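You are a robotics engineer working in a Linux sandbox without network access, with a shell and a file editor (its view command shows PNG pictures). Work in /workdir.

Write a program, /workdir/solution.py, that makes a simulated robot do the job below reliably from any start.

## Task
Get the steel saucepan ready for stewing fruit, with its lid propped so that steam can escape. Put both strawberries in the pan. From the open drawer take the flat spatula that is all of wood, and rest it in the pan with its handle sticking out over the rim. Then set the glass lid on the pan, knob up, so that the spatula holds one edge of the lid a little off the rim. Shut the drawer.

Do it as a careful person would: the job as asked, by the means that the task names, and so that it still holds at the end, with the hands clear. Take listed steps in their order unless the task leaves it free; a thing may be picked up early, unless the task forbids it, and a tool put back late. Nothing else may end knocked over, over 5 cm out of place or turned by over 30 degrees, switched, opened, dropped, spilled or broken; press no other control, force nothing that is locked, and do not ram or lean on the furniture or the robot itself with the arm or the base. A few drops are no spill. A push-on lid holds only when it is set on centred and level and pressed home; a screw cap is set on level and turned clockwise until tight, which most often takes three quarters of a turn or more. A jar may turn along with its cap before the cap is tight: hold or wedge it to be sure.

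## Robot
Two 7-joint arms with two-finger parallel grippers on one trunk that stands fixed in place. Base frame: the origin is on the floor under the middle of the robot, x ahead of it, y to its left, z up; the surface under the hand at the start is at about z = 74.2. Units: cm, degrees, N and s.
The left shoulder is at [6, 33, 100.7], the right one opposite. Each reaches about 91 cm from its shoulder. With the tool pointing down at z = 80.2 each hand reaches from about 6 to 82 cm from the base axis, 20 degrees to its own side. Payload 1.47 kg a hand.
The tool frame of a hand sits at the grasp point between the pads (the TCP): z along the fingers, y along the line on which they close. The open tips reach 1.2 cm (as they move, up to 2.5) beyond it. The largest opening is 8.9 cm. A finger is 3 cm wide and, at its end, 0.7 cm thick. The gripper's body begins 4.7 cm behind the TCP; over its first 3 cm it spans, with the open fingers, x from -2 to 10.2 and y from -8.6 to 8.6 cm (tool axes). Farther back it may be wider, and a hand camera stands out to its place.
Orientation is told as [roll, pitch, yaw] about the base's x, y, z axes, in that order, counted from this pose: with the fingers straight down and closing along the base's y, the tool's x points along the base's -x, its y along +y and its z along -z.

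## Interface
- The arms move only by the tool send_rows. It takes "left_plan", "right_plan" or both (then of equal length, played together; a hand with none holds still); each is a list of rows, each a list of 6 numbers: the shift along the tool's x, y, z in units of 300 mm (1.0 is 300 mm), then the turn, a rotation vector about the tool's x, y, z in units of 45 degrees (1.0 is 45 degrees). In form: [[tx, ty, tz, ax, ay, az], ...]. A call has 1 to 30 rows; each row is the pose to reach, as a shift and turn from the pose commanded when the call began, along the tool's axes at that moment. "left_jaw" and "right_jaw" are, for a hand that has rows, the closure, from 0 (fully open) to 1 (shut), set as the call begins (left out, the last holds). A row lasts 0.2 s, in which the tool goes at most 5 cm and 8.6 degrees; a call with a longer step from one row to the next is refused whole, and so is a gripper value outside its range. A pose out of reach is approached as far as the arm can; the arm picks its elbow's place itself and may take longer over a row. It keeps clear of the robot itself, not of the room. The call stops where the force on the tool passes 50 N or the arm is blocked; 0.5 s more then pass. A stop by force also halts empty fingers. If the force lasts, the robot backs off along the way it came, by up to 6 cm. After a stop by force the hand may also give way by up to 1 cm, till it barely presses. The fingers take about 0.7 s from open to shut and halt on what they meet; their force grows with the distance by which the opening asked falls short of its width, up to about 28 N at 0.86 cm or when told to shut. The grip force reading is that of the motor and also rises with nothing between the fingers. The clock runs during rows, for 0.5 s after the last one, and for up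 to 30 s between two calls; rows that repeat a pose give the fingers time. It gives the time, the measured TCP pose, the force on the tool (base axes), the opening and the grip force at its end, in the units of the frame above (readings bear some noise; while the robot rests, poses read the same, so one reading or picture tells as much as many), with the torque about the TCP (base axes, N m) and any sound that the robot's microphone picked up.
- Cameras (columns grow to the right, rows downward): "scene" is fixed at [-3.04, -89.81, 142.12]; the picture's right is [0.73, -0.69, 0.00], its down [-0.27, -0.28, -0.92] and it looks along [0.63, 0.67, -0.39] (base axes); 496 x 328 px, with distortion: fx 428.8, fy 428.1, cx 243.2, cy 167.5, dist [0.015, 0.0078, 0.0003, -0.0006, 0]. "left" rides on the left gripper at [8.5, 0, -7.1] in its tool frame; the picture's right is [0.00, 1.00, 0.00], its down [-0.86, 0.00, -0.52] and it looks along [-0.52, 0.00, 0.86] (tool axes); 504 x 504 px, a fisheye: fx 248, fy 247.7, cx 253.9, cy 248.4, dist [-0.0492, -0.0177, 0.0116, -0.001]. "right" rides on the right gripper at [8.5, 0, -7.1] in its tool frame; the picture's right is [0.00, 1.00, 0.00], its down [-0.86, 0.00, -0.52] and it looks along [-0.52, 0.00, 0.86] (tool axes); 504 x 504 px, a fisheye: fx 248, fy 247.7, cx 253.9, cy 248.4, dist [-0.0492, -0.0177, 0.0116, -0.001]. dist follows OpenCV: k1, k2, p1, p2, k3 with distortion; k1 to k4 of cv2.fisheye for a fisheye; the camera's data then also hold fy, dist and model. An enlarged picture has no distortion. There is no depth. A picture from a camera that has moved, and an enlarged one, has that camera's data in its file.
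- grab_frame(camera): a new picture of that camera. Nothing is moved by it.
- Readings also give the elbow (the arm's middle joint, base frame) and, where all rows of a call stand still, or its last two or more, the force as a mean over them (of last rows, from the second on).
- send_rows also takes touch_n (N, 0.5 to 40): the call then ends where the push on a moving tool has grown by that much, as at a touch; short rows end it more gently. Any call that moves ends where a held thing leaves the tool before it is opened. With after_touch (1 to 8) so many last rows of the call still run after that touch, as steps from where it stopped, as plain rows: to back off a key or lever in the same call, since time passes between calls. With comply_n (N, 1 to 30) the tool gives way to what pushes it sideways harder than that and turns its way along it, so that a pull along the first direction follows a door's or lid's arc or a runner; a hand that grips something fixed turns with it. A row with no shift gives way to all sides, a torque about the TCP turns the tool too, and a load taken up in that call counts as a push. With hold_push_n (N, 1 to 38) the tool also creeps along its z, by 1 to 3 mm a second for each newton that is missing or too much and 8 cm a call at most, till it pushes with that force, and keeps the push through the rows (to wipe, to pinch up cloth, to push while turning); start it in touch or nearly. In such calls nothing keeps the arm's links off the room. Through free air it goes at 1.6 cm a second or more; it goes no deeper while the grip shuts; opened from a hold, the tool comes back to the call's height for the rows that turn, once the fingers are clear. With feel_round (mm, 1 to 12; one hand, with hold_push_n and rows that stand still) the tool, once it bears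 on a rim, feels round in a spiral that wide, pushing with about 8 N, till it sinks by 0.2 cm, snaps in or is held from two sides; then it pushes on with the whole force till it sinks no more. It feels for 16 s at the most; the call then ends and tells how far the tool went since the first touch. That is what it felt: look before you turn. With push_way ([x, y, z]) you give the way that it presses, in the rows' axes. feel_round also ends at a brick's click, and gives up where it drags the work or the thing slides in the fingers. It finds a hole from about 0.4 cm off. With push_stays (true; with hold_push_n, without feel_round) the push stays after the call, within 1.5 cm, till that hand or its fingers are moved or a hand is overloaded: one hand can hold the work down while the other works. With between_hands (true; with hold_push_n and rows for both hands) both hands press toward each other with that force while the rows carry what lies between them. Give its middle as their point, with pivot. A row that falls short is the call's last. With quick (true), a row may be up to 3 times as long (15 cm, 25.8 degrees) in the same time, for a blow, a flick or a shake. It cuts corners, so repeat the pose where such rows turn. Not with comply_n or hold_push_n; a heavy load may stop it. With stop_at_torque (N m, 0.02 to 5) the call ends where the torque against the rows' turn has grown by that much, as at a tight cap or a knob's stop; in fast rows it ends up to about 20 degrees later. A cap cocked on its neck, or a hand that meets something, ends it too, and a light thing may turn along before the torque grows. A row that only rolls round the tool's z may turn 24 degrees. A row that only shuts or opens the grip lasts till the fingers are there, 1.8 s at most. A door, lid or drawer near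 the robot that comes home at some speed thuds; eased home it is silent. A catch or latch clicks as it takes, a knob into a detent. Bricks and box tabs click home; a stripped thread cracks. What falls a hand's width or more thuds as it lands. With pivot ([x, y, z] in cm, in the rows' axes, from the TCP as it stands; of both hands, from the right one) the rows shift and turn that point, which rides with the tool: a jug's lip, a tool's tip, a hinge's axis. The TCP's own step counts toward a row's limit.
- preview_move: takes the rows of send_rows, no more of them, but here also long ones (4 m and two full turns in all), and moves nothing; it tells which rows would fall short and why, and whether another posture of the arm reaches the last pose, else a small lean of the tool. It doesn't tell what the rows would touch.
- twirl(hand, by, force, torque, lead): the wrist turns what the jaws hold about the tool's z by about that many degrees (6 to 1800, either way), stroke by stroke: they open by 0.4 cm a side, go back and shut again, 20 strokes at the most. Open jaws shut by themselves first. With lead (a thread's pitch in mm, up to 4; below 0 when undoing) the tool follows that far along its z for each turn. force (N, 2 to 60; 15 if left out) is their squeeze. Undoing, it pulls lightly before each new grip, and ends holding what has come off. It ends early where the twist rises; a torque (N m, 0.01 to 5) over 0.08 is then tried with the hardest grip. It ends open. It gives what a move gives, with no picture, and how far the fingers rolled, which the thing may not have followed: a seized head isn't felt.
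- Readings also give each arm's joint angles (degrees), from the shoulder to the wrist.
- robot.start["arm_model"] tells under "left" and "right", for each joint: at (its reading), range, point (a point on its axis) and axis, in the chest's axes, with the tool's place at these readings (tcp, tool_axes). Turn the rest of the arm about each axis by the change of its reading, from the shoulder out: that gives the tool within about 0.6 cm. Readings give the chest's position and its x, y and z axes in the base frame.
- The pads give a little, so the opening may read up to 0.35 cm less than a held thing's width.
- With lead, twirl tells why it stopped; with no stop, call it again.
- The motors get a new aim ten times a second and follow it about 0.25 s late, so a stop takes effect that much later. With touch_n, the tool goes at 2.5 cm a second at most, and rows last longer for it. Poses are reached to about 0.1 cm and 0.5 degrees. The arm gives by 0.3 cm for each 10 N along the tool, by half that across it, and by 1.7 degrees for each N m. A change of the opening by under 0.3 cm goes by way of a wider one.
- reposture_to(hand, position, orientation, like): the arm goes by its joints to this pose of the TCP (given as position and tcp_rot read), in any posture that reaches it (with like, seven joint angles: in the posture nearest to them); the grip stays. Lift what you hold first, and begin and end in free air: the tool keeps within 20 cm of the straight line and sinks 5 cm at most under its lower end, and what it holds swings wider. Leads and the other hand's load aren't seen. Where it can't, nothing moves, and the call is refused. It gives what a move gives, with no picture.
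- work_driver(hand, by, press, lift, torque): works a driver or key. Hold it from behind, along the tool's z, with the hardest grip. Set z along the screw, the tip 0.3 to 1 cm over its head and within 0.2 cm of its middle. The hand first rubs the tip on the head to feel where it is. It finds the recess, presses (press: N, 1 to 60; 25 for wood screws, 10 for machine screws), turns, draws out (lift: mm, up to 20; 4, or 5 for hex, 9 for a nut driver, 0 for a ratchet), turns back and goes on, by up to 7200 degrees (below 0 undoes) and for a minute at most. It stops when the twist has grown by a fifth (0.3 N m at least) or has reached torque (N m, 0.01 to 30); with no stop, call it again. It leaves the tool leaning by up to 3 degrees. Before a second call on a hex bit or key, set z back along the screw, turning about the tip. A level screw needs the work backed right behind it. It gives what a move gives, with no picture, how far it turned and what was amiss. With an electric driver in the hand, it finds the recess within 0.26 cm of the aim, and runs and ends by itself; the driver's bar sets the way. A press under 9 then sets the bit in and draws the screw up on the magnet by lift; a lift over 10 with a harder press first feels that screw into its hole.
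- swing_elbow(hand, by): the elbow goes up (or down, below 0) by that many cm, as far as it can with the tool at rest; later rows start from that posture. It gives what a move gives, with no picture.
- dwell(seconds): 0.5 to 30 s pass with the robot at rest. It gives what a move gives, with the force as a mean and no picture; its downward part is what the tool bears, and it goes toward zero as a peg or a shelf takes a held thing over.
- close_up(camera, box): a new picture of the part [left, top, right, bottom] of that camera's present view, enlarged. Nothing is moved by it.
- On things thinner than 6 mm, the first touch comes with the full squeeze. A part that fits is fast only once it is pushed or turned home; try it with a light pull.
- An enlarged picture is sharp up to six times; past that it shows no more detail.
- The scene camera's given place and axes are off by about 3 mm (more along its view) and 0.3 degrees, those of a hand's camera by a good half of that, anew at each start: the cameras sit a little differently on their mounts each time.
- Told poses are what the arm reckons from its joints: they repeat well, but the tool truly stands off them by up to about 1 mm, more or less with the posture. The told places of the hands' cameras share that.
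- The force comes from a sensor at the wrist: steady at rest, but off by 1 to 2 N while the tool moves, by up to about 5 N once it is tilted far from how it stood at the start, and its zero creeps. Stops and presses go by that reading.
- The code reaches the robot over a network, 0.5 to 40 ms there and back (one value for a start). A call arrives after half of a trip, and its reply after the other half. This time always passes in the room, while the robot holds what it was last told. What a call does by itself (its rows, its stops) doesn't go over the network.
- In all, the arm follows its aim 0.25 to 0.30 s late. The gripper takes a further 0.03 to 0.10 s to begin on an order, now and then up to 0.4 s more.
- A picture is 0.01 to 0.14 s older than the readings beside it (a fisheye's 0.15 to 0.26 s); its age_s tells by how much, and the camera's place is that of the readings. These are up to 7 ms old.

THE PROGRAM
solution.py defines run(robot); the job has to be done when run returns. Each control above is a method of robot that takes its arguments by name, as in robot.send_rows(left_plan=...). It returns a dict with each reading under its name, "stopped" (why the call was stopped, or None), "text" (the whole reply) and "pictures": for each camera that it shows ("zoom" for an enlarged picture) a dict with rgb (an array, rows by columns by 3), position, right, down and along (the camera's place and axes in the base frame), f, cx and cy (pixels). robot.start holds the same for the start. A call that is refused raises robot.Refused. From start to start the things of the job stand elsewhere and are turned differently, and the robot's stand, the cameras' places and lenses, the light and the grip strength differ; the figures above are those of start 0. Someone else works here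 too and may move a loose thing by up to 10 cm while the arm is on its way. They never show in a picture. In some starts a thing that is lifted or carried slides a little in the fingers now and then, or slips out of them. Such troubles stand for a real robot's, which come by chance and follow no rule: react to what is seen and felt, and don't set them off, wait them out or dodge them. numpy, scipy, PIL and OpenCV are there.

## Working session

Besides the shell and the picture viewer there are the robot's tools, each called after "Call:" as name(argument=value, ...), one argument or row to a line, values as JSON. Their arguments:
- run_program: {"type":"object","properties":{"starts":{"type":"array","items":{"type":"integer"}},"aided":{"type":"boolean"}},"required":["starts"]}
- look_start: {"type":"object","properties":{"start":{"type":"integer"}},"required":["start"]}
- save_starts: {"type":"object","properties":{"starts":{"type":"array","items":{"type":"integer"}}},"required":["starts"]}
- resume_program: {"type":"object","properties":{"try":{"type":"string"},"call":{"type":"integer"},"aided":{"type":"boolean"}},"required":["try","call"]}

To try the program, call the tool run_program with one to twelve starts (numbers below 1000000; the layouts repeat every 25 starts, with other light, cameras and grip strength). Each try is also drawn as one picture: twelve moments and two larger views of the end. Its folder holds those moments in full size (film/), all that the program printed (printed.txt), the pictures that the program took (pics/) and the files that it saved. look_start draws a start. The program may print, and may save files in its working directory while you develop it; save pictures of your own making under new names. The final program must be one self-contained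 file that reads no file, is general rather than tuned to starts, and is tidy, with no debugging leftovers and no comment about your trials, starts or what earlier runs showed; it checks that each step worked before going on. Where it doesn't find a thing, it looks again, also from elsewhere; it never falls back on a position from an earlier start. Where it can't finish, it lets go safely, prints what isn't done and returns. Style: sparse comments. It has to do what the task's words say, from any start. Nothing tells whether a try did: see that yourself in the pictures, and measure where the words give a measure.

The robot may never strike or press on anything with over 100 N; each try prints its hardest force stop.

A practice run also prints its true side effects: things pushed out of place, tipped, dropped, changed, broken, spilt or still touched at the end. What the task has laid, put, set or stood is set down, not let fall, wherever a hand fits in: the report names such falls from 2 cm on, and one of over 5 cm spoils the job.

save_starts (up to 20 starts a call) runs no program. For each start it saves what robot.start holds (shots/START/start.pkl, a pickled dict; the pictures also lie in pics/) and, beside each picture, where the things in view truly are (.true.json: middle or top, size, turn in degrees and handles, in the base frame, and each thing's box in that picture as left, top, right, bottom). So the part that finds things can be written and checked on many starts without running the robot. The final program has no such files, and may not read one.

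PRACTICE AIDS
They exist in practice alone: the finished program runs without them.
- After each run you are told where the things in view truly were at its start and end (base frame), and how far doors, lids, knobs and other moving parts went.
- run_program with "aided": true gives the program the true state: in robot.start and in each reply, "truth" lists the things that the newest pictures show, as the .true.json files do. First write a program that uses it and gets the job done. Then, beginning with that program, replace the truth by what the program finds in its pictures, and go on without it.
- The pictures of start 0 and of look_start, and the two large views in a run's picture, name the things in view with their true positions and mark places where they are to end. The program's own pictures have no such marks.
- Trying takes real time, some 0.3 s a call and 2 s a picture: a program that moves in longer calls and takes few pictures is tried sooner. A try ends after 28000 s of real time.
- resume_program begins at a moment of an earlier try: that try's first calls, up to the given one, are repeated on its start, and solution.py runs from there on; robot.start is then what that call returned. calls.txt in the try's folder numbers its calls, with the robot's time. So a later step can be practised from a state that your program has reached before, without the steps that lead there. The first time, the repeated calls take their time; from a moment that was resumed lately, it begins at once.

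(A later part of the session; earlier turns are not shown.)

```bash
cd /workdir && mkdir -p dev && cat > dev/common.py <<'E'
import pickle, json, glob, numpy as np
def load(s):
    d=pickle.load(open(f'/workdir/shots/{s}/start.pkl','rb'))
    th={}
    for c in ['scene','left','right']:
        for t in json.load(open(f'/workdir/shots/{s}/pics/000_{c}.true.json'))['things']:
            th[(t['name'],tuple(t['centre']))]=t
    return d,list(th.values())
E
cd dev && python3 -c "
from common import *
for s in range(27):
    d,th=load(s)
    print('---',s,'L',d['left_position'],d['left_tcp_rot'],'R',d['right_position'],d['right_tcp_rot'],'chest',d['chest position'],'cam',d['pictures']['scene']['position'],d['pictures']['scene']['rgb'].shape,d['pictures']['left']['rgb'].shape,d['pictures']['left']['f'])
    for t in sorted(th,key=lambda t:t['name']):
        print('   ',{k:v for k,v in t.items() if k not in('box','moves')}.values().__repr__()[13:-2])
"
```

```text
--- 0 L [37.18, 58.15, 119.88] [0.0, -0.1, 0.0] R [28.8, -14.05, 131.43] [0.0, 0.1, 0.0] chest [0.0, 0.01, 100.71] cam [ -3.04 -89.81 142.12] (328, 496, 3) (504, 504, 3) 248.0
    'centre top drawer', [40.7, 4.3, 76.5], [[17.1, -16.5, 79.5], [17.1, 17.5, 79.5]], [-1.0, 0.0, 0.0], 30.0, [0.0, 46.0]
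    'saucepan', [68.0, -6.7, 95.9], [34.4, 17.8, 9.7], -88.0, 0, [91.0, 100.7], [[68.4, -17.7, 99.5]]
    'saucepan lid', [62.9, -45.9, 93.9], [18.0, 18.0, 5.8], 34.0, 0, [91.0, 96.8], [[62.9, -45.9, 96.2]]
    'strawberry', [70.4, 26.3, 92.6], [4.0, 3.4, 3.2], -108.0, 0, [91.0, 94.2]
    'strawberry', [67.6, 32.4, 92.3], [4.0, 3.2, 3.0], -5.0, 21, [89.9, 94.6]
    'wooden spatula', [39.8, -20.7, 74.8], [29.7, 5.7, 1.1], -3.0, 0, [74.2, 75.3], [[33.7, -20.4, 74.8]]
--- 1 L [33.85, 19.73, 125.59] [0.0, 0.0, 0.0] R [35.53, -16.41, 119.83] [-0.1, 0.0, 0.0] chest [0.0, -0.01, 100.71] cam [ 15.04  99.76 142.47] (328, 496, 3) (504, 504, 3) 248.0
    'centre top drawer', [40.7, 4.3, 76.5], [[17.1, -16.5, 79.5], [17.1, 17.5, 79.5]], [-1.0, 0.0, 0.0], 30.0, [0.0, 46.0]
    'saucepan', [64.3, 3.2, 95.9], [34.4, 17.8, 9.7], -15.0, 0, [91.0, 100.7], [[74.8, 0.4, 99.5]]
    'saucepan lid', [62.8, -37.5, 93.9], [18.0, 18.0, 5.8], 5.0, 0, [91.0, 96.8], [[62.8, -37.5, 96.2]]
    'strawberry', [57.8, 30.7, 92.6], [4.0, 3.4, 3.2], -46.0, 0, [91.0, 94.2]
    'strawberry', [52.0, 62.9, 92.3], [4.0, 3.2, 3.0], -1.0, 21, [89.9, 94.6]
    'wooden spatula', [44.0, -22.0, 74.8], [29.7, 5.7, 1.1], 0.0, 0, [74.2, 75.3], [[37.9, -22.0, 74.8]]
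--- 2 L [32.54, 21.79, 124.17] [0.0, 0.0, 0.0] R [37.14, -12.37, 123.09] [0.0, 0.0, 0.0] chest [-0.0, 0.01, 100.69] cam [  4.45 102.   138.32] (328, 496, 3) (504, 504, 3) 248.0
    'centre top drawer', [40.7, 9.3, 76.5], [[17.1, -11.5, 79.5], [17.1, 22.5, 79.5]], [-1.0, 0.0, 0.0], 30.0, [0.0, 46.0]
    'saucepan', [61.4, 5.1, 95.9], [34.4, 17.8, 9.7], -64.0, 0, [91.0, 100.7], [[66.2, -4.7, 99.5]]
    'saucepan lid', [67.7, -34.0, 93.9], [18.0, 18.0, 5.8], -1.0, 0, [91.0, 96.8], [[67.7, -34.0, 96.2]]
    'strawberry', [52.5, 40.0, 92.6], [4.0, 3.4, 3.2], -65.0, 0, [91.0, 94.2]
    'strawberry', [70.5, 62.2, 92.3], [4.0, 3.2, 3.0], -69.0, 21, [89.9, 94.6]
    'wooden spatula', [44.0, -17.0, 74.8], [29.7, 5.7, 1.1], 0.0, 0, [74.2, 75.3], [[37.9, -17.0, 74.8]]
--- 3 L [32.84, 62.7, 119.84] [0.0, 0.0, 0.1] R [37.06, -12.7, 119.84] [0.0, 0.0, 0.0] chest [-0.0, 0.01, 100.69] cam [ 30.81 106.31 134.77] (328, 496, 3) (504, 504, 3) 248.0
    'centre top drawer', [45.7, 14.3, 76.5], [[22.1, -6.5, 79.5], [22.1, 27.5, 79.5]], [-1.0, 0.0, 0.0], 30.0, [0.0, 46.0]
    'saucepan', [68.1, 9.3, 95.9], [34.4, 17.8, 9.7], -8.0, 0, [91.0, 100.7], [[79.0, 7.8, 99.5]]
    'saucepan lid', [62.3, -43.4, 93.9], [18.0, 18.0, 5.8], -17.0, 0, [91.0, 96.8], [[62.3, -43.4, 96.2]]
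    'strawberry', [69.8, 35.5, 92.6], [4.0, 3.4, 3.2], -127.0, 0, [91.0, 94.2]
    'strawberry', [75.6, 46.2, 92.3], [4.0, 3.2, 3.0], -112.0, 21, [89.9, 94.6]
    'wooden spatula', [49.0, -12.0, 74.8], [29.7, 5.7, 1.1], 0.0, 0, [74.2, 75.3], [[42.9, -12.0, 74.8]]
--- 4 L [36.72, 58.69, 119.82] [0.0, 0.0, 0.0] R [27.63, -16.24, 132.21] [0.0, 0.0, 0.0] chest [0.0, -0.0, 100.72] cam [ 38.03 106.59 139.63] (328, 496, 3) (504, 504, 3) 248.0
    'centre top drawer', [45.7, -5.7, 76.5], [[22.1, -26.5, 79.5], [22.1, 7.5, 79.5]], [-1.0, 0.0, 0.0], 30.0, [0.0, 46.0]
    'saucepan', [68.0, -3.1, 95.9], [34.4, 17.8, 9.7], -90.0, 0, [91.0, 100.7], [[68.0, -14.1, 99.5]]
    'saucepan lid', [65.7, -43.4, 93.9], [18.0, 18.0, 5.8], 60.0, 0, [91.0, 96.8], [[65.7, -43.4, 96.2]]
    'strawberry', [75.0, 27.3, 92.6], [4.0, 3.4, 3.2], 21.0, 0, [91.0, 94.2]
    'strawberry', [59.5, 59.7, 92.3], [4.0, 3.2, 3.0], -3.0, 21, [89.9, 94.6]
    'wooden spatula', [53.3, -34.5, 74.8], [29.7, 5.7, 1.1], 3.0, 0, [74.2, 75.3], [[47.2, -34.8, 74.8]]
--- 5 L [27.55, 52.98, 128.37] [-0.1, -0.1, 0.0] R [37.36, -11.77, 119.85] [0.0, 0.0, -0.1] chest [-0.01, 0.01, 100.71] cam [ 10.64 133.8  135.14] (328, 496, 3) (504, 504, 3) 248.0
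    'centre top drawer', [45.7, 4.3, 76.5], [[22.1, -16.5, 79.5], [22.1, 17.5, 79.5]], [-1.0, 0.0, 0.0], 30.0, [0.0, 46.0]
    'saucepan', [66.0, 9.0, 95.9], [34.4, 17.8, 9.7], -174.0, 0, [91.0, 100.7], [[55.1, 7.9, 99.5]]
    'saucepan lid', [63.5, -44.0, 93.9], [18.0, 18.0, 5.8], -129.0, 0, [91.0, 96.8], [[63.5, -44.0, 96.2]]
    'strawberry', [71.9, 45.9, 92.6], [4.0, 3.4, 3.2], -41.0, 0, [91.0, 94.2]
    'strawberry', [67.5, 22.5, 92.3], [4.0, 3.2, 3.0], -179.0, 21, [89.9, 94.6]
    'wooden spatula', [51.3, -22.9, 74.8], [29.7, 5.7, 1.1], 9.0, 0, [74.2, 75.3], [[45.2, -23.9, 74.8]]
--- 6 L [36.98, 12.89, 122.73] [0.0, 0.0, 0.0] R [27.41, -16.63, 129.1] [0.0, 0.0, 0.0] chest [0.01, -0.0, 100.69] cam [ 15.02  86.59 142.7 ] (328, 496, 3) (504, 504, 3) 248.0
    'centre top drawer', [45.7, -5.7, 76.5], [[22.1, -26.5, 79.5], [22.1, 7.5, 79.5]], [-1.0, 0.0, 0.0], 30.0, [0.0, 46.0]
    'saucepan', [69.6, -0.1, 95.9], [34.4, 17.8, 9.7], 161.0, 0, [91.0, 100.7], [[59.3, 3.6, 99.5]]
    'saucepan lid', [65.6, -37.8, 93.9], [18.0, 18.0, 5.8], -118.0, 0, [91.0, 96.8], [[65.6, -37.8, 96.2]]
    'strawberry', [68.9, 22.0, 92.6], [4.0, 3.4, 3.2], 124.0, 0, [91.0, 94.2]
    'strawberry', [80.9, 47.6, 92.3], [4.0, 3.2, 3.0], 109.0, 21, [89.9, 94.6]
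    'wooden spatula', [49.0, -32.0, 74.8], [29.7, 5.7, 1.1], 0.0, 0, [74.2, 75.3], [[42.9, -32.0, 74.8]]
--- 7 L [31.4, 63.96, 119.88] [0.0, 0.0, 0.0] R [38.15, -8.76, 122.93] [0.0, 0.0, 0.0] chest [0.01, 0.01, 100.71] cam [ 43.23 112.75 130.37] (328, 496, 3) (504, 504, 3) 248.0
    'centre top drawer', [40.7, 9.3, 76.5], [[17.1, -11.5, 79.5], [17.1, 22.5, 79.5]], [-1.0, 0.0, 0.0], 30.0, [0.0, 46.0]
    'saucepan', [60.2, 16.9, 95.9], [34.4, 17.8, 9.7], 104.0, 0, [91.0, 100.7], [[57.6, 27.4, 99.5]]
    'saucepan lid', [61.5, -32.4, 93.9], [18.0, 18.0, 5.8], -27.0, 0, [91.0, 96.8], [[61.5, -32.4, 96.2]]
    'strawberry', [75.9, 60.2, 92.6], [4.0, 3.4, 3.2], -7.0, 0, [91.0, 94.2]
    'strawberry', [72.3, 54.4, 92.3], [4.0, 3.2, 3.0], -19.0, 21, [89.9, 94.6]
    'wooden spatula', [44.0, -17.0, 74.8], [29.7, 5.7, 1.1], 0.0, 0, [74.2, 75.3], [[37.9, -17.0, 74.8]]
--- 8 L [32.6, 21.81, 123.17] [0.0, 0.0, 0.1] R [30.59, -9.42, 129.95] [0.0, 0.0, 0.0] chest [0.0, 0.0, 100.7] cam [ 19.93 106.37 126.88] (328, 496, 3) (504, 504, 3) 248.0
    'centre top drawer', [40.7, 9.3, 76.5], [[17.1, -11.5, 79.5], [17.1, 22.5, 79.5]], [-1.0, 0.0, 0.0], 30.0, [0.0, 46.0]
    'saucepan', [65.6, 10.5, 95.9], [34.4, 17.8, 9.7], -113.0, 0, [91.0, 100.7], [[61.4, 0.4, 99.5]]
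    'saucepan lid', [59.9, -27.6, 93.9], [18.0, 18.0, 5.8], 150.0, 0, [91.0, 96.8], [[59.9, -27.6, 96.2]]
    'strawberry', [57.9, 61.2, 92.6], [4.0, 3.4, 3.2], -14.0, 0, [91.0, 94.2]
    'strawberry', [51.3, 45.0, 92.3], [4.0, 3.2, 3.0], -168.0, 21, [89.9, 94.6]
    'wooden spatula', [40.8, -17.9, 74.8], [29.7, 5.7, 1.1], 7.0, 0, [74.2, 75.3], [[34.7, -18.7, 74.8]]
--- 9 L [31.43, 6.23, 126.99] [0.0, 0.0, 0.0] R [34.93, -17.69, 119.83] [-0.1, -0.1, 0.0] chest [0.0, -0.0, 100.69] cam [ 14.28 115.68 122.32] (328, 496, 3) (504, 504, 3) 248.0
    'centre top drawer', [55.7, 4.3, 76.5], [[32.1, -16.5, 79.5], [32.1, 17.5, 79.5]], [-1.0, 0.0, 0.0], 30.0, [0.0, 46.0]
    'saucepan', [82.0, -0.9, 95.9], [34.4, 17.8, 9.7], 86.0, 0, [91.0, 100.7], [[82.8, 10.0, 99.5]]
    'saucepan lid', [78.5, -35.3, 93.9], [18.0, 18.0, 5.8], 151.0, 0, [91.0, 96.8], [[78.5, -35.3, 96.2]]
    'strawberry', [65.6, 11.5, 92.6], [4.0, 3.4, 3.2], -71.0, 0, [91.0, 94.2]
    'strawberry', [72.0, 34.7, 92.3], [4.0, 3.2, 3.0], -158.0, 21, [89.9, 94.6]
    'wooden spatula', [59.0, -22.0, 74.8], [29.7, 5.7, 1.1], 0.0, 0, [74.2, 75.3], [[52.9, -22.0, 74.8]]
--- 10 L [28.8, 13.88, 127.97] [0.0, 0.0, -0.1] R [38.27, -8.22, 119.86] [0.0, 0.0, 0.0] chest [0.01, 0.0, 100.7] cam [ 23.65 134.93 149.74] (328, 496, 3) (504, 504, 3) 248.0
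    'centre top drawer', [45.7, 4.3, 76.5], [[22.1, -16.5, 79.5], [22.1, 17.5, 79.5]], [-1.0, 0.0, 0.0], 30.0, [0.0, 46.0]
    'saucepan', [67.5, 10.4, 95.9], [34.4, 17.8, 9.7], -107.0, 0, [91.0, 100.7], [[64.3, 0.0, 99.5]]
    'saucepan lid', [69.6, -29.2, 93.9], [18.0, 18.0, 5.8], -73.0, 0, [91.0, 96.8], [[69.6, -29.2, 96.2]]
    'strawberry', [69.6, 55.7, 92.6], [4.0, 3.4, 3.2], 134.0, 0, [91.0, 94.2]
    'strawberry', [59.6, 54.3, 92.3], [4.0, 3.2, 3.0], -85.0, 21, [89.9, 94.6]
    'wooden spatula', [49.0, -22.0, 74.8], [29.7, 5.7, 1.1], 0.0, 0, [74.2, 75.3], [[42.9, -22.0, 74.8]]
--- 11 L [35.77, 15.91, 125.27] [0.0, 0.0, 0.0] R [30.45, -9.85, 128.96] [0.1, 0.0, 0.0] chest [-0.0, 0.01, 100.71] cam [ 27.85 126.61 145.86] (328, 496, 3) (504, 504, 3) 248.0
    'centre top drawer', [40.7, 4.3, 76.5], [[17.1, -16.5, 79.5], [17.1, 17.5, 79.5]], [-1.0, 0.0, 0.0], 30.0, [0.0, 46.0]
    'saucepan', [64.7, 4.1, 95.9], [34.4, 17.8, 9.7], -163.0, 0, [91.0, 100.7], [[54.3, 0.9, 99.5]]
    'saucepan lid', [56.9, -45.3, 93.9], [18.0, 18.0, 5.8], 117.0, 0, [91.0, 96.8], [[56.9, -45.3, 96.2]]
    'strawberry', [57.3, 36.9, 92.6], [4.0, 3.4, 3.2], 61.0, 0, [91.0, 94.2]
    'strawberry', [70.1, 47.7, 92.3], [4.0, 3.2, 3.0], 18.0, 21, [89.9, 94.6]
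    'wooden spatula', [44.0, -22.0, 74.8], [29.7, 5.7, 1.1], 0.0, 0, [74.2, 75.3], [[37.9, -22.0, 74.8]]
--- 12 L [29.08, 13.41, 129.45] [0.0, 0.0, 0.0] R [29.77, -11.79, 128.71] [0.0, 0.0, 0.0] chest [0.02, 0.0, 100.69] cam [  8.7  115.81 123.91] (328, 496, 3) (504, 504, 3) 248.0
    'centre top drawer', [55.7, 14.3, 76.5], [[32.1, -6.5, 79.5], [32.1, 27.5, 79.5]], [-1.0, 0.0, 0.0], 30.0, [0.0, 46.0]
    'saucepan', [71.4, 9.1, 95.9], [34.4, 17.8, 9.7], -92.0, 0, [91.0, 100.7], [[70.9, -1.8, 99.5]]
    'saucepan lid', [71.9, -28.1, 93.9], [18.0, 18.0, 5.8], -92.0, 0, [91.0, 96.8], [[71.9, -28.1, 96.2]]
    'strawberry', [75.0, 36.9, 92.6], [4.0, 3.4, 3.2], 27.0, 0, [91.0, 94.2]
    'strawberry', [76.7, 30.4, 92.3], [4.0, 3.2, 3.0], 10.0, 21, [89.9, 94.6]
    'wooden spatula', [68.6, -14.4, 74.8], [29.7, 5.7, 1.1], 0.0, 0, [74.2, 75.3], [[62.5, -14.5, 74.8]]
--- 13 L [37.14, 12.12, 119.84] [0.1, 0.0, -0.3] R [34.61, -18.3, 122.24] [0.0, 0.0, 0.0] chest [-0.0, -0.01, 100.71] cam [ 25.78  88.53 132.97] (328, 496, 3) (504, 504, 3) 248.0
    'centre top drawer', [50.7, -0.7, 76.5], [[27.1, -21.5, 79.5], [27.1, 12.5, 79.5]], [-1.0, 0.0, 0.0], 30.0, [0.0, 46.0]
    'saucepan', [75.0, -12.6, 95.9], [34.4, 17.8, 9.7], -165.0, 0, [91.0, 100.7], [[64.5, -15.4, 99.5]]
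    'saucepan lid', [68.0, -44.1, 93.9], [18.0, 18.0, 5.8], -156.0, 0, [91.0, 96.8], [[68.0, -44.1, 96.2]]
    'strawberry', [88.3, 9.3, 92.6], [4.0, 3.4, 3.2], 127.0, 0, [91.0, 94.2]
    'strawberry', [60.3, 43.9, 92.3], [4.0, 3.2, 3.0], -82.0, 21, [89.9, 94.6]
    'wooden spatula', [49.9, -30.3, 74.8], [29.7, 5.7, 1.1], 5.0, 0, [74.2, 75.3], [[43.8, -30.9, 74.8]]
--- 14 L [37.64, 10.91, 119.85] [-0.1, -0.1, 0.1] R [28.93, -13.78, 128.99] [0.0, 0.0, 0.0] chest [-0.01, -0.0, 100.7] cam [ 54.34  97.39 121.41] (328, 496, 3) (504, 504, 3) 248.0
    'centre top drawer', [50.7, -0.7, 76.5], [[27.1, -21.5, 79.5], [27.1, 12.5, 79.5]], [-1.0, 0.0, 0.0], 30.0, [0.0, 46.0]
    'saucepan', [72.5, -13.9, 95.9], [34.4, 17.8, 9.7], -32.0, 0, [91.0, 100.7], [[81.8, -19.8, 99.5]]
    'saucepan lid', [69.2, -52.7, 93.9], [18.0, 18.0, 5.8], 3.0, 0, [91.0, 96.8], [[69.2, -52.7, 96.2]]
    'strawberry', [78.3, 39.8, 92.6], [4.0, 3.4, 3.2], -47.0, 0, [91.0, 94.2]
    'strawberry', [76.3, 48.1, 92.3], [4.0, 3.2, 3.0], -18.0, 21, [89.9, 94.6]
    'wooden spatula', [50.6, -26.2, 74.8], [29.7, 5.7, 1.1], -178.0, 0, [74.2, 75.3], [[56.7, -26.0, 74.8]]
--- 15 L [31.89, 22.73, 127.69] [-0.1, -0.1, -0.2] R [38.47, -6.85, 119.85] [-0.1, 0.1, 0.1] chest [-0.0, -0.0, 100.7] cam [ 24.24 107.16 131.63] (328, 496, 3) (504, 504, 3) 248.0
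    'centre top drawer', [45.7, 9.3, 76.5], [[22.1, -11.5, 79.5], [22.1, 22.5, 79.5]], [-1.0, 0.0, 0.0], 30.0, [0.0, 46.0]
    'saucepan', [67.7, 21.1, 95.9], [34.4, 17.8, 9.7], -79.0, 0, [91.0, 100.7], [[69.9, 10.4, 99.5]]
    'saucepan lid', [68.5, -22.3, 93.9], [18.0, 18.0, 5.8], -154.0, 0, [91.0, 96.8], [[68.5, -22.3, 96.2]]
    'strawberry', [64.4, 59.8, 92.6], [4.0, 3.4, 3.2], -118.0, 0, [91.0, 94.2]
    'strawberry', [78.3, 47.3, 92.3], [4.0, 3.2, 3.0], -152.0, 21, [89.9, 94.6]
    'wooden spatula', [44.7, -21.3, 74.8], [29.7, 5.7, 1.1], -174.0, 0, [74.2, 75.3], [[50.8, -20.6, 74.8]]
--- 16 L [37.84, 10.21, 119.8] [0.1, 0.0, 0.0] R [26.82, -17.61, 130.8] [0.0, -0.1, 0.0] chest [0.02, 0.01, 100.69] cam [ 21.92  80.45 116.51] (328, 496, 3) (504, 504, 3) 248.0
    'centre top drawer', [50.7, -0.7, 76.5], [[27.1, -21.5, 79.5], [27.1, 12.5, 79.5]], [-1.0, 0.0, 0.0], 30.0, [0.0, 46.0]
    'saucepan', [80.8, -8.3, 95.9], [34.4, 17.8, 9.7], -97.0, 0, [91.0, 100.7], [[79.5, -19.1, 99.5]]
    'saucepan lid', [67.8, -47.8, 93.9], [18.0, 18.0, 5.8], 95.0, 0, [91.0, 96.8], [[67.8, -47.8, 96.2]]
    'strawberry', [70.9, 15.8, 92.6], [4.0, 3.4, 3.2], 86.0, 0, [91.0, 94.2]
    'strawberry', [74.2, 36.3, 92.3], [4.0, 3.2, 3.0], 87.0, 21, [89.9, 94.6]
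    'wooden spatula', [59.8, -30.7, 74.8], [29.7, 5.7, 1.1], -5.0, 0, [74.2, 75.3], [[53.7, -30.2, 74.8]]
--- 17 L [31.76, 4.19, 131.34] [0.0, 0.0, 0.0] R [33.98, -19.42, 126.71] [0.1, -0.1, 0.0] chest [0.01, -0.01, 100.69] cam [  4.56  79.14 136.6 ] (328, 496, 3) (504, 504, 3) 248.0
    'centre top drawer', [45.7, 4.3, 76.5], [[22.1, -16.5, 79.5], [22.1, 17.5, 79.5]], [-1.0, 0.0, 0.0], 30.0, [0.0, 46.0]
    'saucepan', [68.7, -10.7, 95.9], [34.4, 17.8, 9.7], 23.0, 0, [91.0, 100.7], [[78.7, -6.4, 99.5]]
    'saucepan lid', [70.5, -51.5, 93.9], [18.0, 18.0, 5.8], 106.0, 0, [91.0, 96.8], [[70.5, -51.5, 96.2]]
    'strawberry', [56.4, 12.3, 92.6], [4.0, 3.4, 3.2], -171.0, 0, [91.0, 94.2]
    'strawberry', [64.9, 43.0, 92.3], [4.0, 3.2, 3.0], 34.0, 21, [89.9, 94.6]
    'wooden spatula', [47.3, -24.1, 74.8], [29.7, 5.7, 1.1], -10.0, 0, [74.2, 75.3], [[41.3, -23.0, 74.8]]
--- 18 L [36.77, 13.55, 122.76] [0.0, 0.0, 0.0] R [27.53, -16.39, 131.72] [0.0, 0.0, -0.1] chest [0.01, -0.01, 100.7] cam [  9.45 121.21 161.27] (328, 496, 3) (504, 504, 3) 248.0
    'centre top drawer', [45.7, 14.3, 76.5], [[22.1, -6.5, 79.5], [22.1, 27.5, 79.5]], [-1.0, 0.0, 0.0], 30.0, [0.0, 46.0]
    'saucepan', [66.0, -9.4, 95.9], [34.4, 17.8, 9.7], 63.0, 0, [91.0, 100.7], [[71.0, 0.3, 99.5]]
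    'saucepan lid', [74.3, -52.6, 93.9], [18.0, 18.0, 5.8], -145.0, 0, [91.0, 96.8], [[74.3, -52.6, 96.2]]
    'strawberry', [63.1, 18.0, 92.6], [4.0, 3.4, 3.2], -86.0, 0, [91.0, 94.2]
    'strawberry', [83.6, 49.5, 92.3], [4.0, 3.2, 3.0], -124.0, 21, [89.9, 94.6]
    'wooden spatula', [43.0, -13.4, 74.8], [29.7, 5.7, 1.1], -11.0, 0, [74.2, 75.3], [[37.0, -12.2, 74.8]]
--- 19 L [33.25, 20.64, 126.43] [0.1, 0.0, -0.1] R [37.89, -9.92, 119.84] [0.0, 0.0, 0.0] chest [-0.01, 0.01, 100.68] cam [  1.99  82.33 135.14] (328, 496, 3) (504, 504, 3) 248.0
    'centre top drawer', [45.7, 14.3, 76.5], [[22.1, -6.5, 79.5], [22.1, 27.5, 79.5]], [-1.0, 0.0, 0.0], 30.0, [0.0, 46.0]
    'saucepan', [70.4, 2.8, 95.9], [34.4, 17.8, 9.7], -88.0, 0, [91.0, 100.7], [[70.8, -8.2, 99.5]]
    'saucepan lid', [67.3, -29.5, 93.9], [18.0, 18.0, 5.8], 36.0, 0, [91.0, 96.8], [[67.3, -29.5, 96.2]]
    'strawberry', [55.5, 39.5, 92.6], [4.0, 3.4, 3.2], 104.0, 0, [91.0, 94.2]
    'strawberry', [74.7, 45.8, 92.3], [4.0, 3.2, 3.0], -65.0, 21, [89.9, 94.6]
    'wooden spatula', [49.0, -12.0, 74.8], [29.7, 5.7, 1.1], 0.0, 0, [74.2, 75.3], [[42.9, -12.0, 74.8]]
--- 20 L [37.84, 57.26, 119.8] [0.0, 0.1, -0.1] R [27.57, -16.39, 131.98] [0.0, 0.0, 0.0] chest [-0.0, 0.01, 100.72] cam [ 13.93 102.22 121.85] (328, 496, 3) (504, 504, 3) 248.0
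    'centre top drawer', [40.7, 4.3, 76.5], [[17.1, -16.5, 79.5], [17.1, 17.5, 79.5]], [-1.0, 0.0, 0.0], 30.0, [0.0, 46.0]
    'saucepan', [63.0, -12.8, 95.9], [34.4, 17.8, 9.7], -90.0, 0, [91.0, 100.7], [[63.0, -23.8, 99.5]]
    'saucepan lid', [59.0, -45.9, 93.9], [18.0, 18.0, 5.8], -125.0, 0, [91.0, 96.8], [[59.0, -45.9, 96.2]]
    'strawberry', [70.3, 23.8, 92.6], [4.0, 3.4, 3.2], -21.0, 0, [91.0, 94.2]
    'strawberry', [60.5, 41.0, 92.3], [4.0, 3.2, 3.0], 110.0, 21, [89.9, 94.6]
    'wooden spatula', [44.0, -22.0, 74.8], [29.7, 5.7, 1.1], 0.0, 0, [74.2, 75.3], [[37.9, -22.0, 74.8]]
--- 21 L [40.27, 53.74, 119.87] [0.0, 0.0, 0.0] R [34.18, -19.13, 125.02] [0.1, -0.1, 0.0] chest [-0.0, 0.0, 100.71] cam [  0.84 -87.59 122.88] (328, 496, 3) (504, 504, 3) 248.0
    'centre top drawer', [50.7, -10.7, 76.5], [[27.1, -31.5, 79.5], [27.1, 2.5, 79.5]], [-1.0, 0.0, 0.0], 30.0, [0.0, 46.0]
    'saucepan', [71.4, -13.0, 95.9], [34.4, 17.8, 9.7], 175.0, 0, [91.0, 100.7], [[60.5, -12.2, 99.5]]
    'saucepan lid', [69.1, -43.8, 93.9], [18.0, 18.0, 5.8], 130.0, 0, [91.0, 96.8], [[69.1, -43.8, 96.2]]
    'strawberry', [85.6, 41.3, 92.6], [4.0, 3.4, 3.2], -162.0, 0, [91.0, 94.2]
    'strawberry', [82.5, 17.3, 92.3], [4.0, 3.2, 3.0], -50.0, 21, [89.9, 94.6]
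    'wooden spatula', [50.0, -37.3, 74.8], [29.7, 5.7, 1.1], 4.0, 0, [74.2, 75.3], [[43.9, -37.8, 74.8]]
--- 22 L [36.89, 13.31, 119.86] [0.0, 0.0, 0.1] R [35.93, -15.49, 123.29] [0.0, 0.3, -0.4] chest [-0.02, -0.01, 100.71] cam [ 20.99  94.46 132.27] (328, 496, 3) (504, 504, 3) 248.0
    'centre top drawer', [40.7, 9.3, 76.5], [[17.1, -11.5, 79.5], [17.1, 22.5, 79.5]], [-1.0, 0.0, 0.0], 30.0, [0.0, 46.0]
    'saucepan', [57.0, -1.1, 95.9], [34.4, 17.8, 9.7], -102.0, 0, [91.0, 100.7], [[54.7, -11.8, 99.5]]
    'saucepan lid', [63.0, -42.7, 93.9], [18.0, 18.0, 5.8], 117.0, 0, [91.0, 96.8], [[63.0, -42.7, 96.2]]
    'strawberry', [51.8, 28.6, 92.6], [4.0, 3.4, 3.2], 49.0, 0, [91.0, 94.2]
    'strawberry', [74.5, 47.0, 92.3], [4.0, 3.2, 3.0], -67.0, 21, [89.9, 94.6]
    'wooden spatula', [44.0, -17.0, 74.8], [29.7, 5.7, 1.1], 0.0, 0, [74.2, 75.3], [[37.9, -17.0, 74.8]]
--- 23 L [37.32, 11.88, 124.31] [0.0, 0.0, 0.1] R [31.71, -22.95, 126.05] [-0.1, 0.0, 0.0] chest [0.01, 0.02, 100.71] cam [ 38.62  97.98 130.5 ] (328, 496, 3) (504, 504, 3) 248.0
    'centre top drawer', [55.7, -5.7, 76.5], [[32.1, -26.5, 79.5], [32.1, 7.5, 79.5]], [-1.0, 0.0, 0.0], 30.0, [0.0, 46.0]
    'saucepan', [72.6, -2.8, 95.9], [34.4, 17.8, 9.7], 87.0, 0, [91.0, 100.7], [[73.2, 8.1, 99.5]]
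    'saucepan lid', [80.6, -54.4, 93.9], [18.0, 18.0, 5.8], -78.0, 0, [91.0, 96.8], [[80.6, -54.4, 96.2]]
    'strawberry', [72.9, 41.9, 92.6], [4.0, 3.4, 3.2], -23.0, 0, [91.0, 94.2]
    'strawberry', [81.1, 48.9, 92.3], [4.0, 3.2, 3.0], -57.0, 21, [89.9, 94.6]
    'wooden spatula', [58.6, -34.6, 74.8], [29.7, 5.7, 1.1], -173.0, 0, [74.2, 75.3], [[64.7, -33.8, 74.8]]
--- 24 L [34.58, 61.01, 119.88] [-0.1, -0.1, 0.1] R [37.57, -10.97, 119.86] [0.1, 0.0, 0.1] chest [0.0, 0.0, 100.7] cam [ 43.44 133.91 160.6 ] (328, 496, 3) (504, 504, 3) 248.0
    'centre top drawer', [45.7, 14.3, 76.5], [[22.1, -6.5, 79.5], [22.1, 27.5, 79.5]], [-1.0, 0.0, 0.0], 30.0, [0.0, 46.0]
    'saucepan', [67.3, 3.3, 95.9], [34.4, 17.8, 9.7], -148.0, 0, [91.0, 100.7], [[58.1, -2.5, 99.5]]
    'saucepan lid', [66.3, -47.9, 93.9], [18.0, 18.0, 5.8], -94.0, 0, [91.0, 96.8], [[66.3, -47.9, 96.2]]
    'strawberry', [69.1, 30.5, 92.6], [4.0, 3.4, 3.2], -20.0, 0, [91.0, 94.2]
    'strawberry', [80.5, 36.2, 92.3], [4.0, 3.2, 3.0], 74.0, 21, [89.9, 94.6]
    'wooden spatula', [49.5, -15.1, 74.8], [29.7, 5.7, 1.1], -5.0, 0, [74.2, 75.3], [[43.4, -14.6, 74.8]]
--- 25 L [28.93, 51.38, 125.16] [0.1, -0.1, -0.2] R [34.16, -19.14, 121.93] [0.0, 0.0, 0.0] chest [-0.0, -0.01, 100.69] cam [ 43.7  100.35 129.06] (328, 496, 3) (504, 504, 3) 248.0
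    'centre top drawer', [40.7, 4.3, 76.5], [[17.1, -16.5, 79.5], [17.1, 17.5, 79.5]], [-1.0, 0.0, 0.0], 30.0, [0.0, 46.0]
    'saucepan', [68.0, -6.7, 95.9], [34.4, 17.8, 9.7], -88.0, 0, [91.0, 100.7], [[68.4, -17.7, 99.5]]
    'saucepan lid', [62.9, -45.9, 93.9], [18.0, 18.0, 5.8], 34.0, 0, [91.0, 96.8], [[62.9, -45.9, 96.2]]
    'strawberry', [70.4, 26.3, 92.6], [4.0, 3.4, 3.2], -108.0, 0, [91.0, 94.2]
    'strawberry', [67.6, 32.4, 92.3], [4.0, 3.2, 3.0], -5.0, 21, [89.9, 94.6]
    'wooden spatula', [39.8, -20.7, 74.8], [29.7, 5.7, 1.1], -3.0, 0, [74.2, 75.3], [[33.7, -20.4, 74.8]]
--- 26 L [34.13, 19.26, 125.28] [0.1, 0.1, 0.0] R [37.64, -10.81, 123.87] [0.0, 0.0, 0.0] chest [0.01, 0.0, 100.7] cam [  6.99  96.05 142.83] (328, 496, 3) (504, 504, 3) 248.0
    'centre top drawer', [40.7, 4.3, 76.5], [[17.1, -16.5, 79.5], [17.1, 17.5, 79.5]], [-1.0, 0.0, 0.0], 30.0, [0.0, 46.0]
    'saucepan', [64.3, 3.2, 95.9], [34.4, 17.8, 9.7], -15.0, 0, [91.0, 100.7], [[74.8, 0.4, 99.5]]
    'saucepan lid', [62.8, -37.5, 93.9], [18.0, 18.0, 5.8], 5.0, 0, [91.0, 96.8], [[62.8, -37.5, 96.2]]
    'strawberry', [57.8, 30.7, 92.6], [4.0, 3.4, 3.2], -46.0, 0, [91.0, 94.2]
    'strawberry', [52.0, 62.9, 92.3], [4.0, 3.2, 3.0], -1.0, 21, [89.9, 94.6]
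    'wooden spatula', [44.0, -22.0, 74.8], [29.7, 5.7, 1.1], 0.0, 0, [74.2, 75.3], [[37.9, -22.0, 74.8]]
```

```bash
cd /workdir && mkdir -p v && python3 -c "
from PIL import Image, ImageDraw
for name,rng in (('a',range(0,12)),('b',range(12,25))):
    W=Image.new('RGB',(496*4,328*4 if name=='b' else 328*3))
    for i,s in enumerate(rng):
        im=Image.open(f'shots/{s}/pics/000_scene.png'); ImageDraw.Draw(im).text((5,5),str(s),fill='cyan')
        W.paste(im,(496*(i%4),328*(i//4)))
    W.save(f'v/scene_{name}.png')
"
```

```text
(no output)
```

View /workdir/v/scene_a.png

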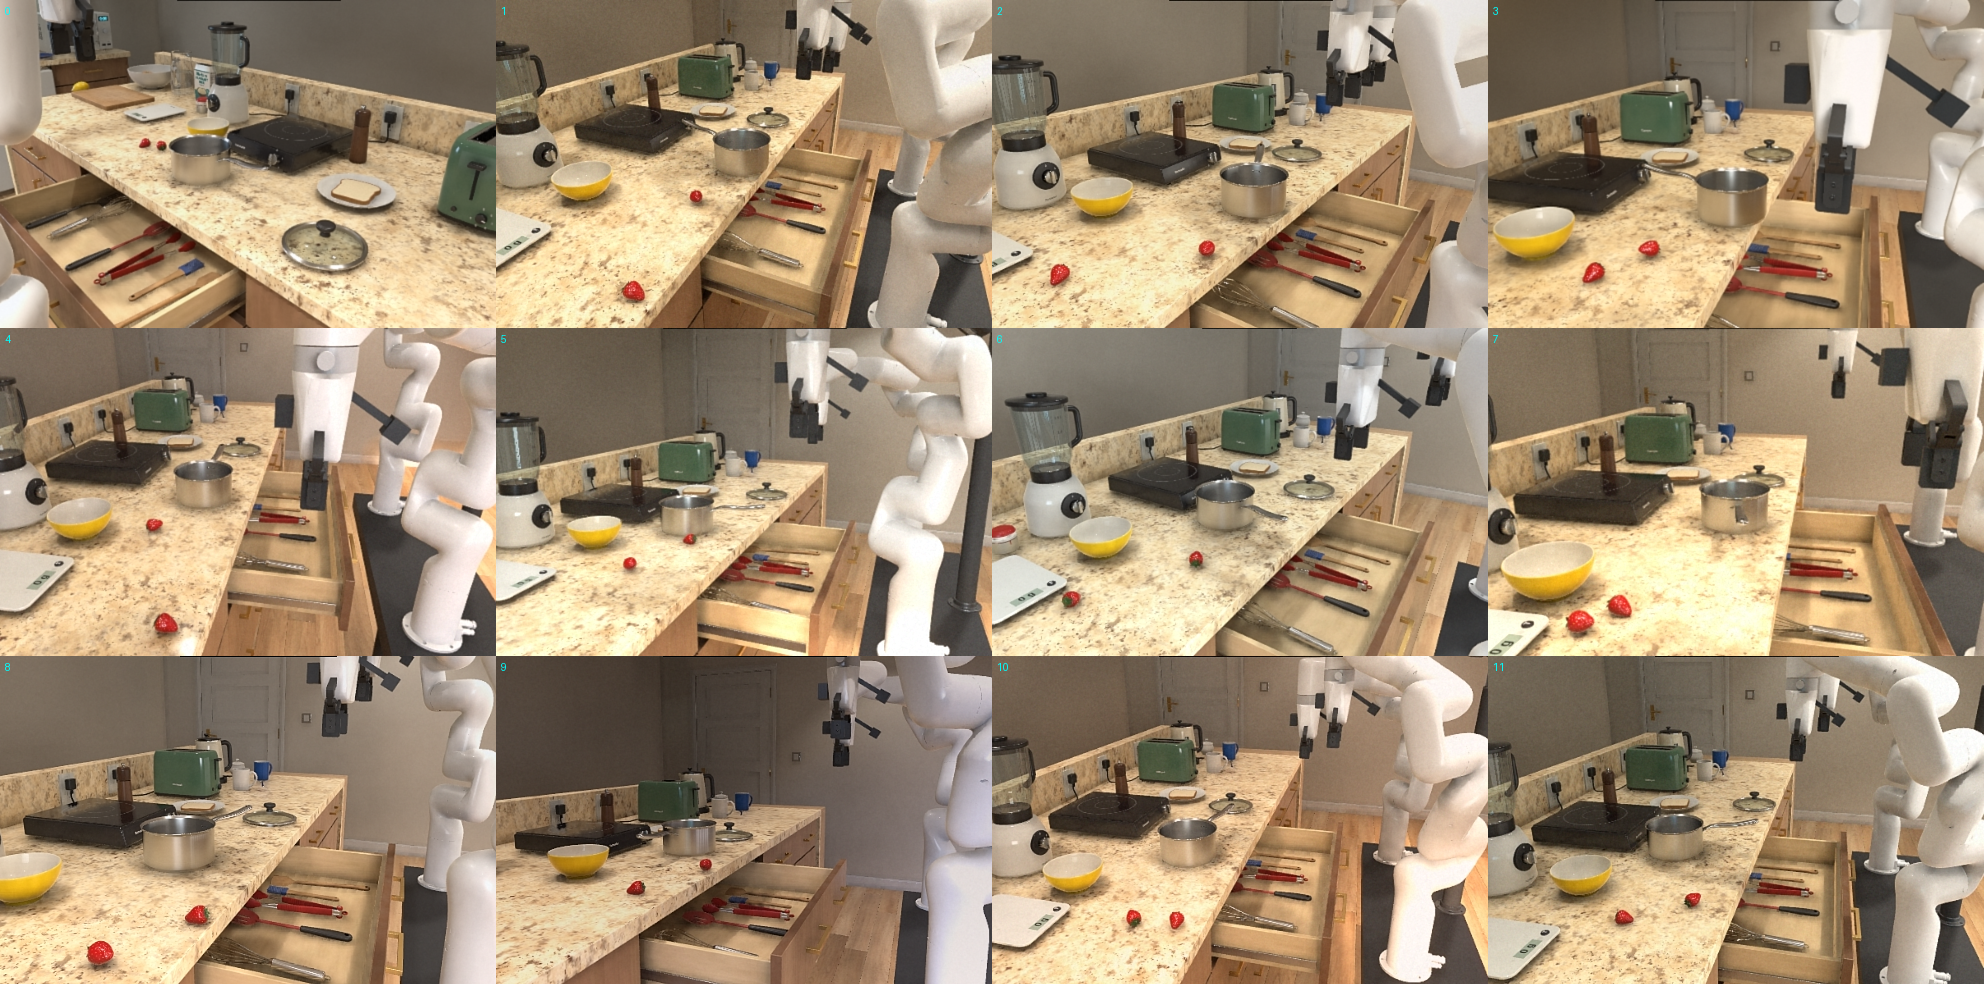

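View /workdir/v/scene_b.png

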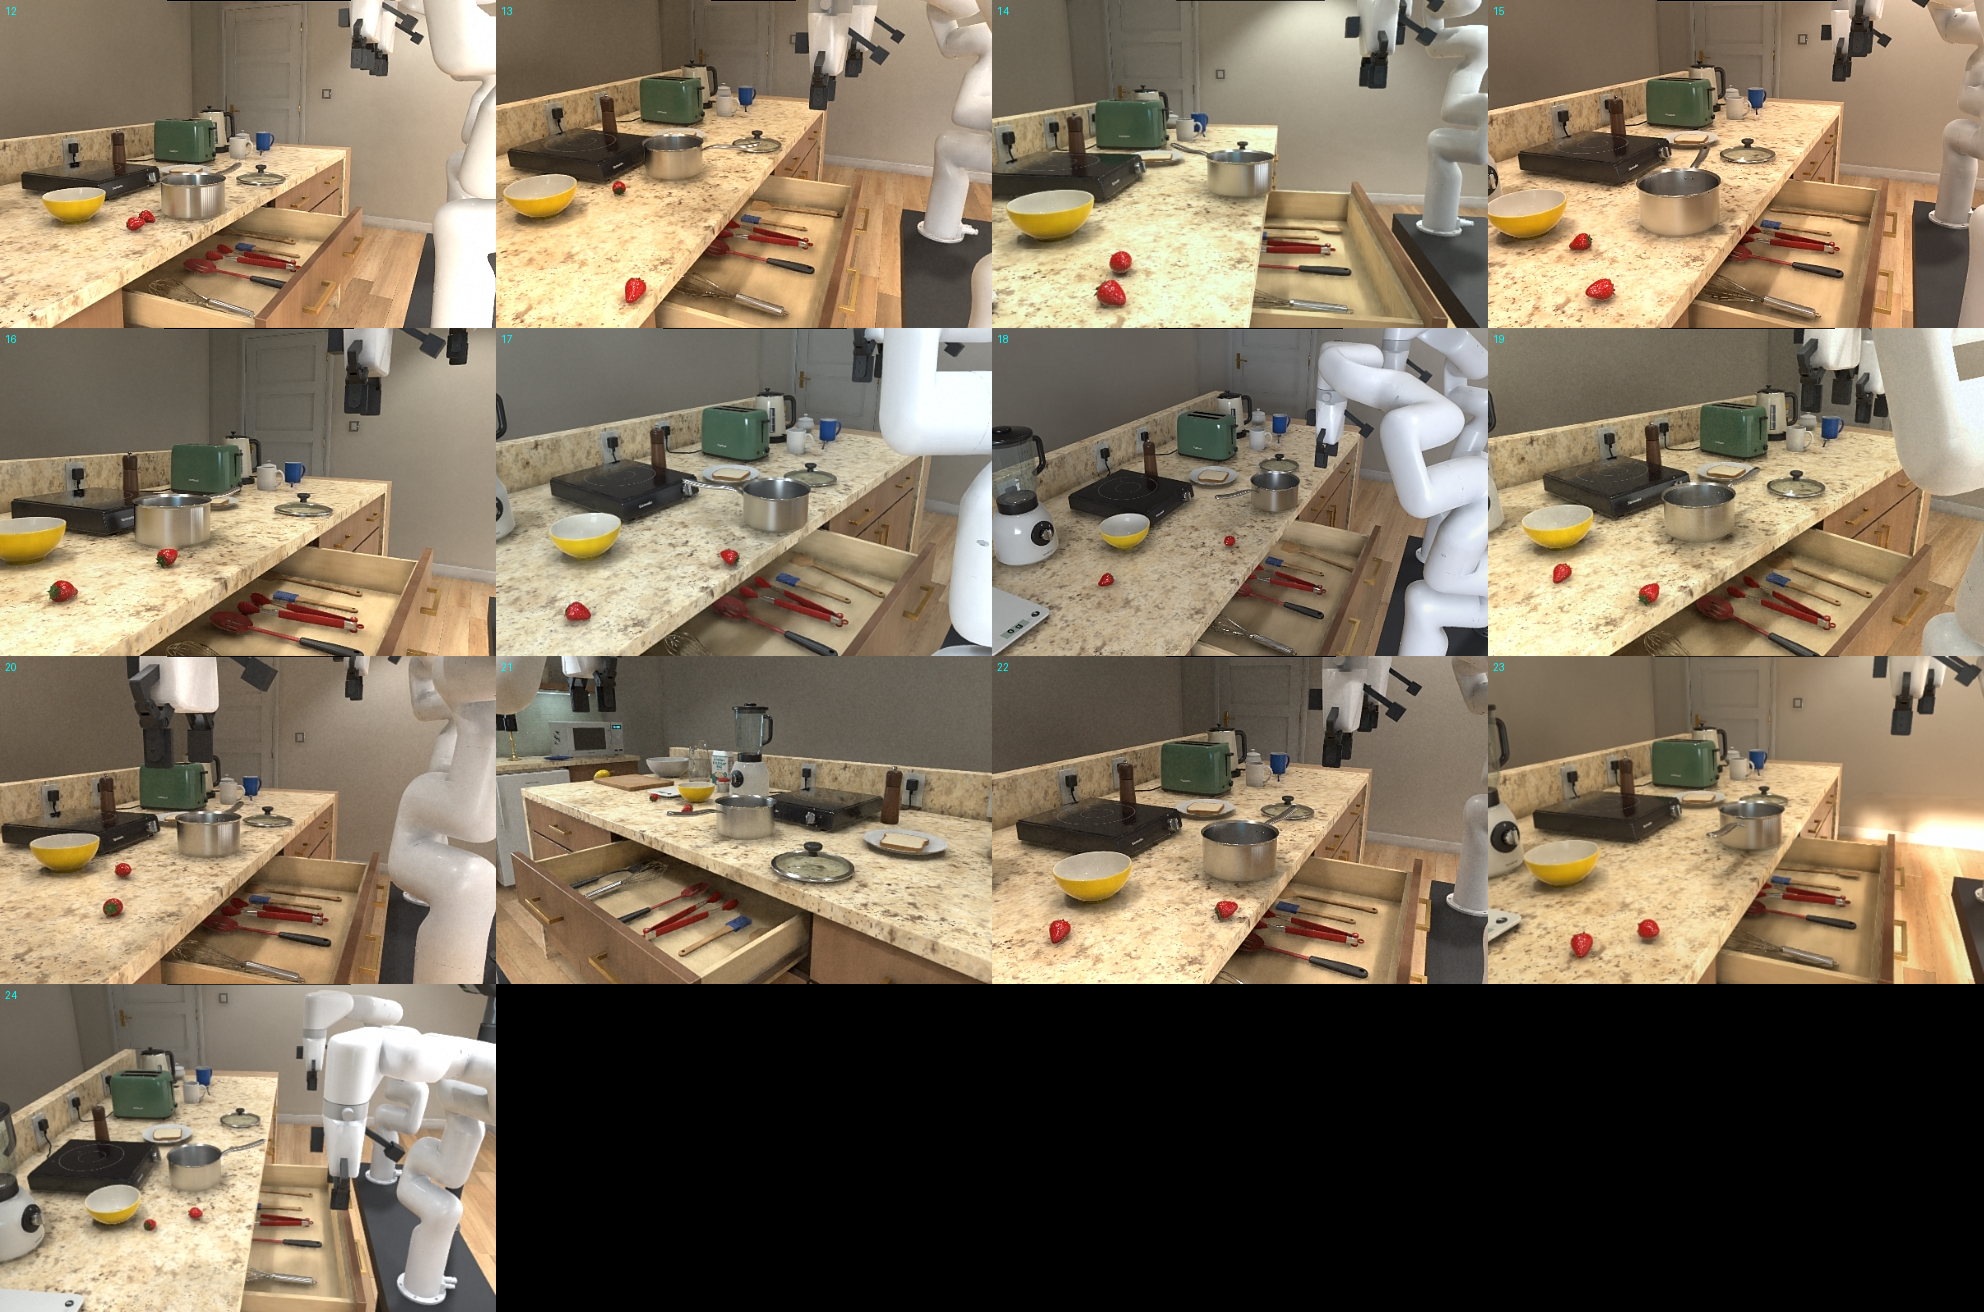

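```bash
cd /workdir/dev && cat >> common.py <<'E'
import cv2
def project(pic,P):
    P=np.asarray(P,float); d=P-np.asarray(pic['position'])
    x=d@np.asarray(pic['right']); y=d@np.asarray(pic['down']); z=d@np.asarray(pic['along'])
    k=pic.get('dist'); fy=pic.get('fy',pic['f'])
    if pic.get('model')=='fisheye':
        r=np.hypot(x,y)+1e-9; t=np.arctan2(r,z); t2=t*t
        s=t*(1+t2*(k[0]+t2*(k[1]+t2*(k[2]+t2*k[3]))))/r
        a,b=x*s,y*s
    else:
        z=np.maximum(z,1e-3); a,b=x/z,y/z
        if k is not None:
            r2=a*a+b*b; g=1+r2*(k[0]+r2*(k[1]+r2*k[4]))
            a,b=a*g+2*k[2]*a*b+k[3]*(r2+2*a*a), b*g+k[2]*(r2+2*b*b)+2*k[3]*a*b
    return np.stack([pic['f']*a+pic['cx'],fy*b+pic['cy']],-1)
def ortho(pic,z,x0,x1,y0,y1,res):
    xs=np.arange(x0,x1,res); ys=np.arange(y0,y1,res)
    X,Y=np.meshgrid(xs,ys,indexing='ij')
    uv=project(pic,np.stack([X,Y,np.full_like(X,z)],-1)).astype(np.float32)
    return cv2.remap(pic['rgb'],uv[...,0],uv[...,1],cv2.INTER_CUBIC)
def tile(ims,n):
    h=max(i.shape[0] for i in ims); w=max(i.shape[1] for i in ims)
    W=np.zeros((h*((len(ims)+n-1)//n),w*n,3),np.uint8)
    for k,i in enumerate(ims):
        if i.ndim==2: i=np.stack([i]*3,-1)
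        W[h*(k//n):h*(k//n)+i.shape[0],w*(k%n):w*(k%n)+i.shape[1]]=i
    return W
def save(name,im):
    cv2.imwrite('/workdir/v/'+name,im[...,::-1] if im.ndim==3 else im)
def label(im,t):
    im=np.ascontiguousarray(im); cv2.putText(im,str(t),(3,14),0,0.5,(0,255,255),1); return im
E
python3 -c "
from common import *
ims=[]
for s in range(25):
    d,th=load(s)
    c=[t for t in th if 'drawer' in t['name']][0]['centre']
    ims.append(label(ortho(d['pictures']['right'],75,c[0]-30,c[0]+30,c[1]-45,c[1]-5,0.15),s))
save('dr.png',tile(ims[:21],7))
"
```

```text
(no output)
```

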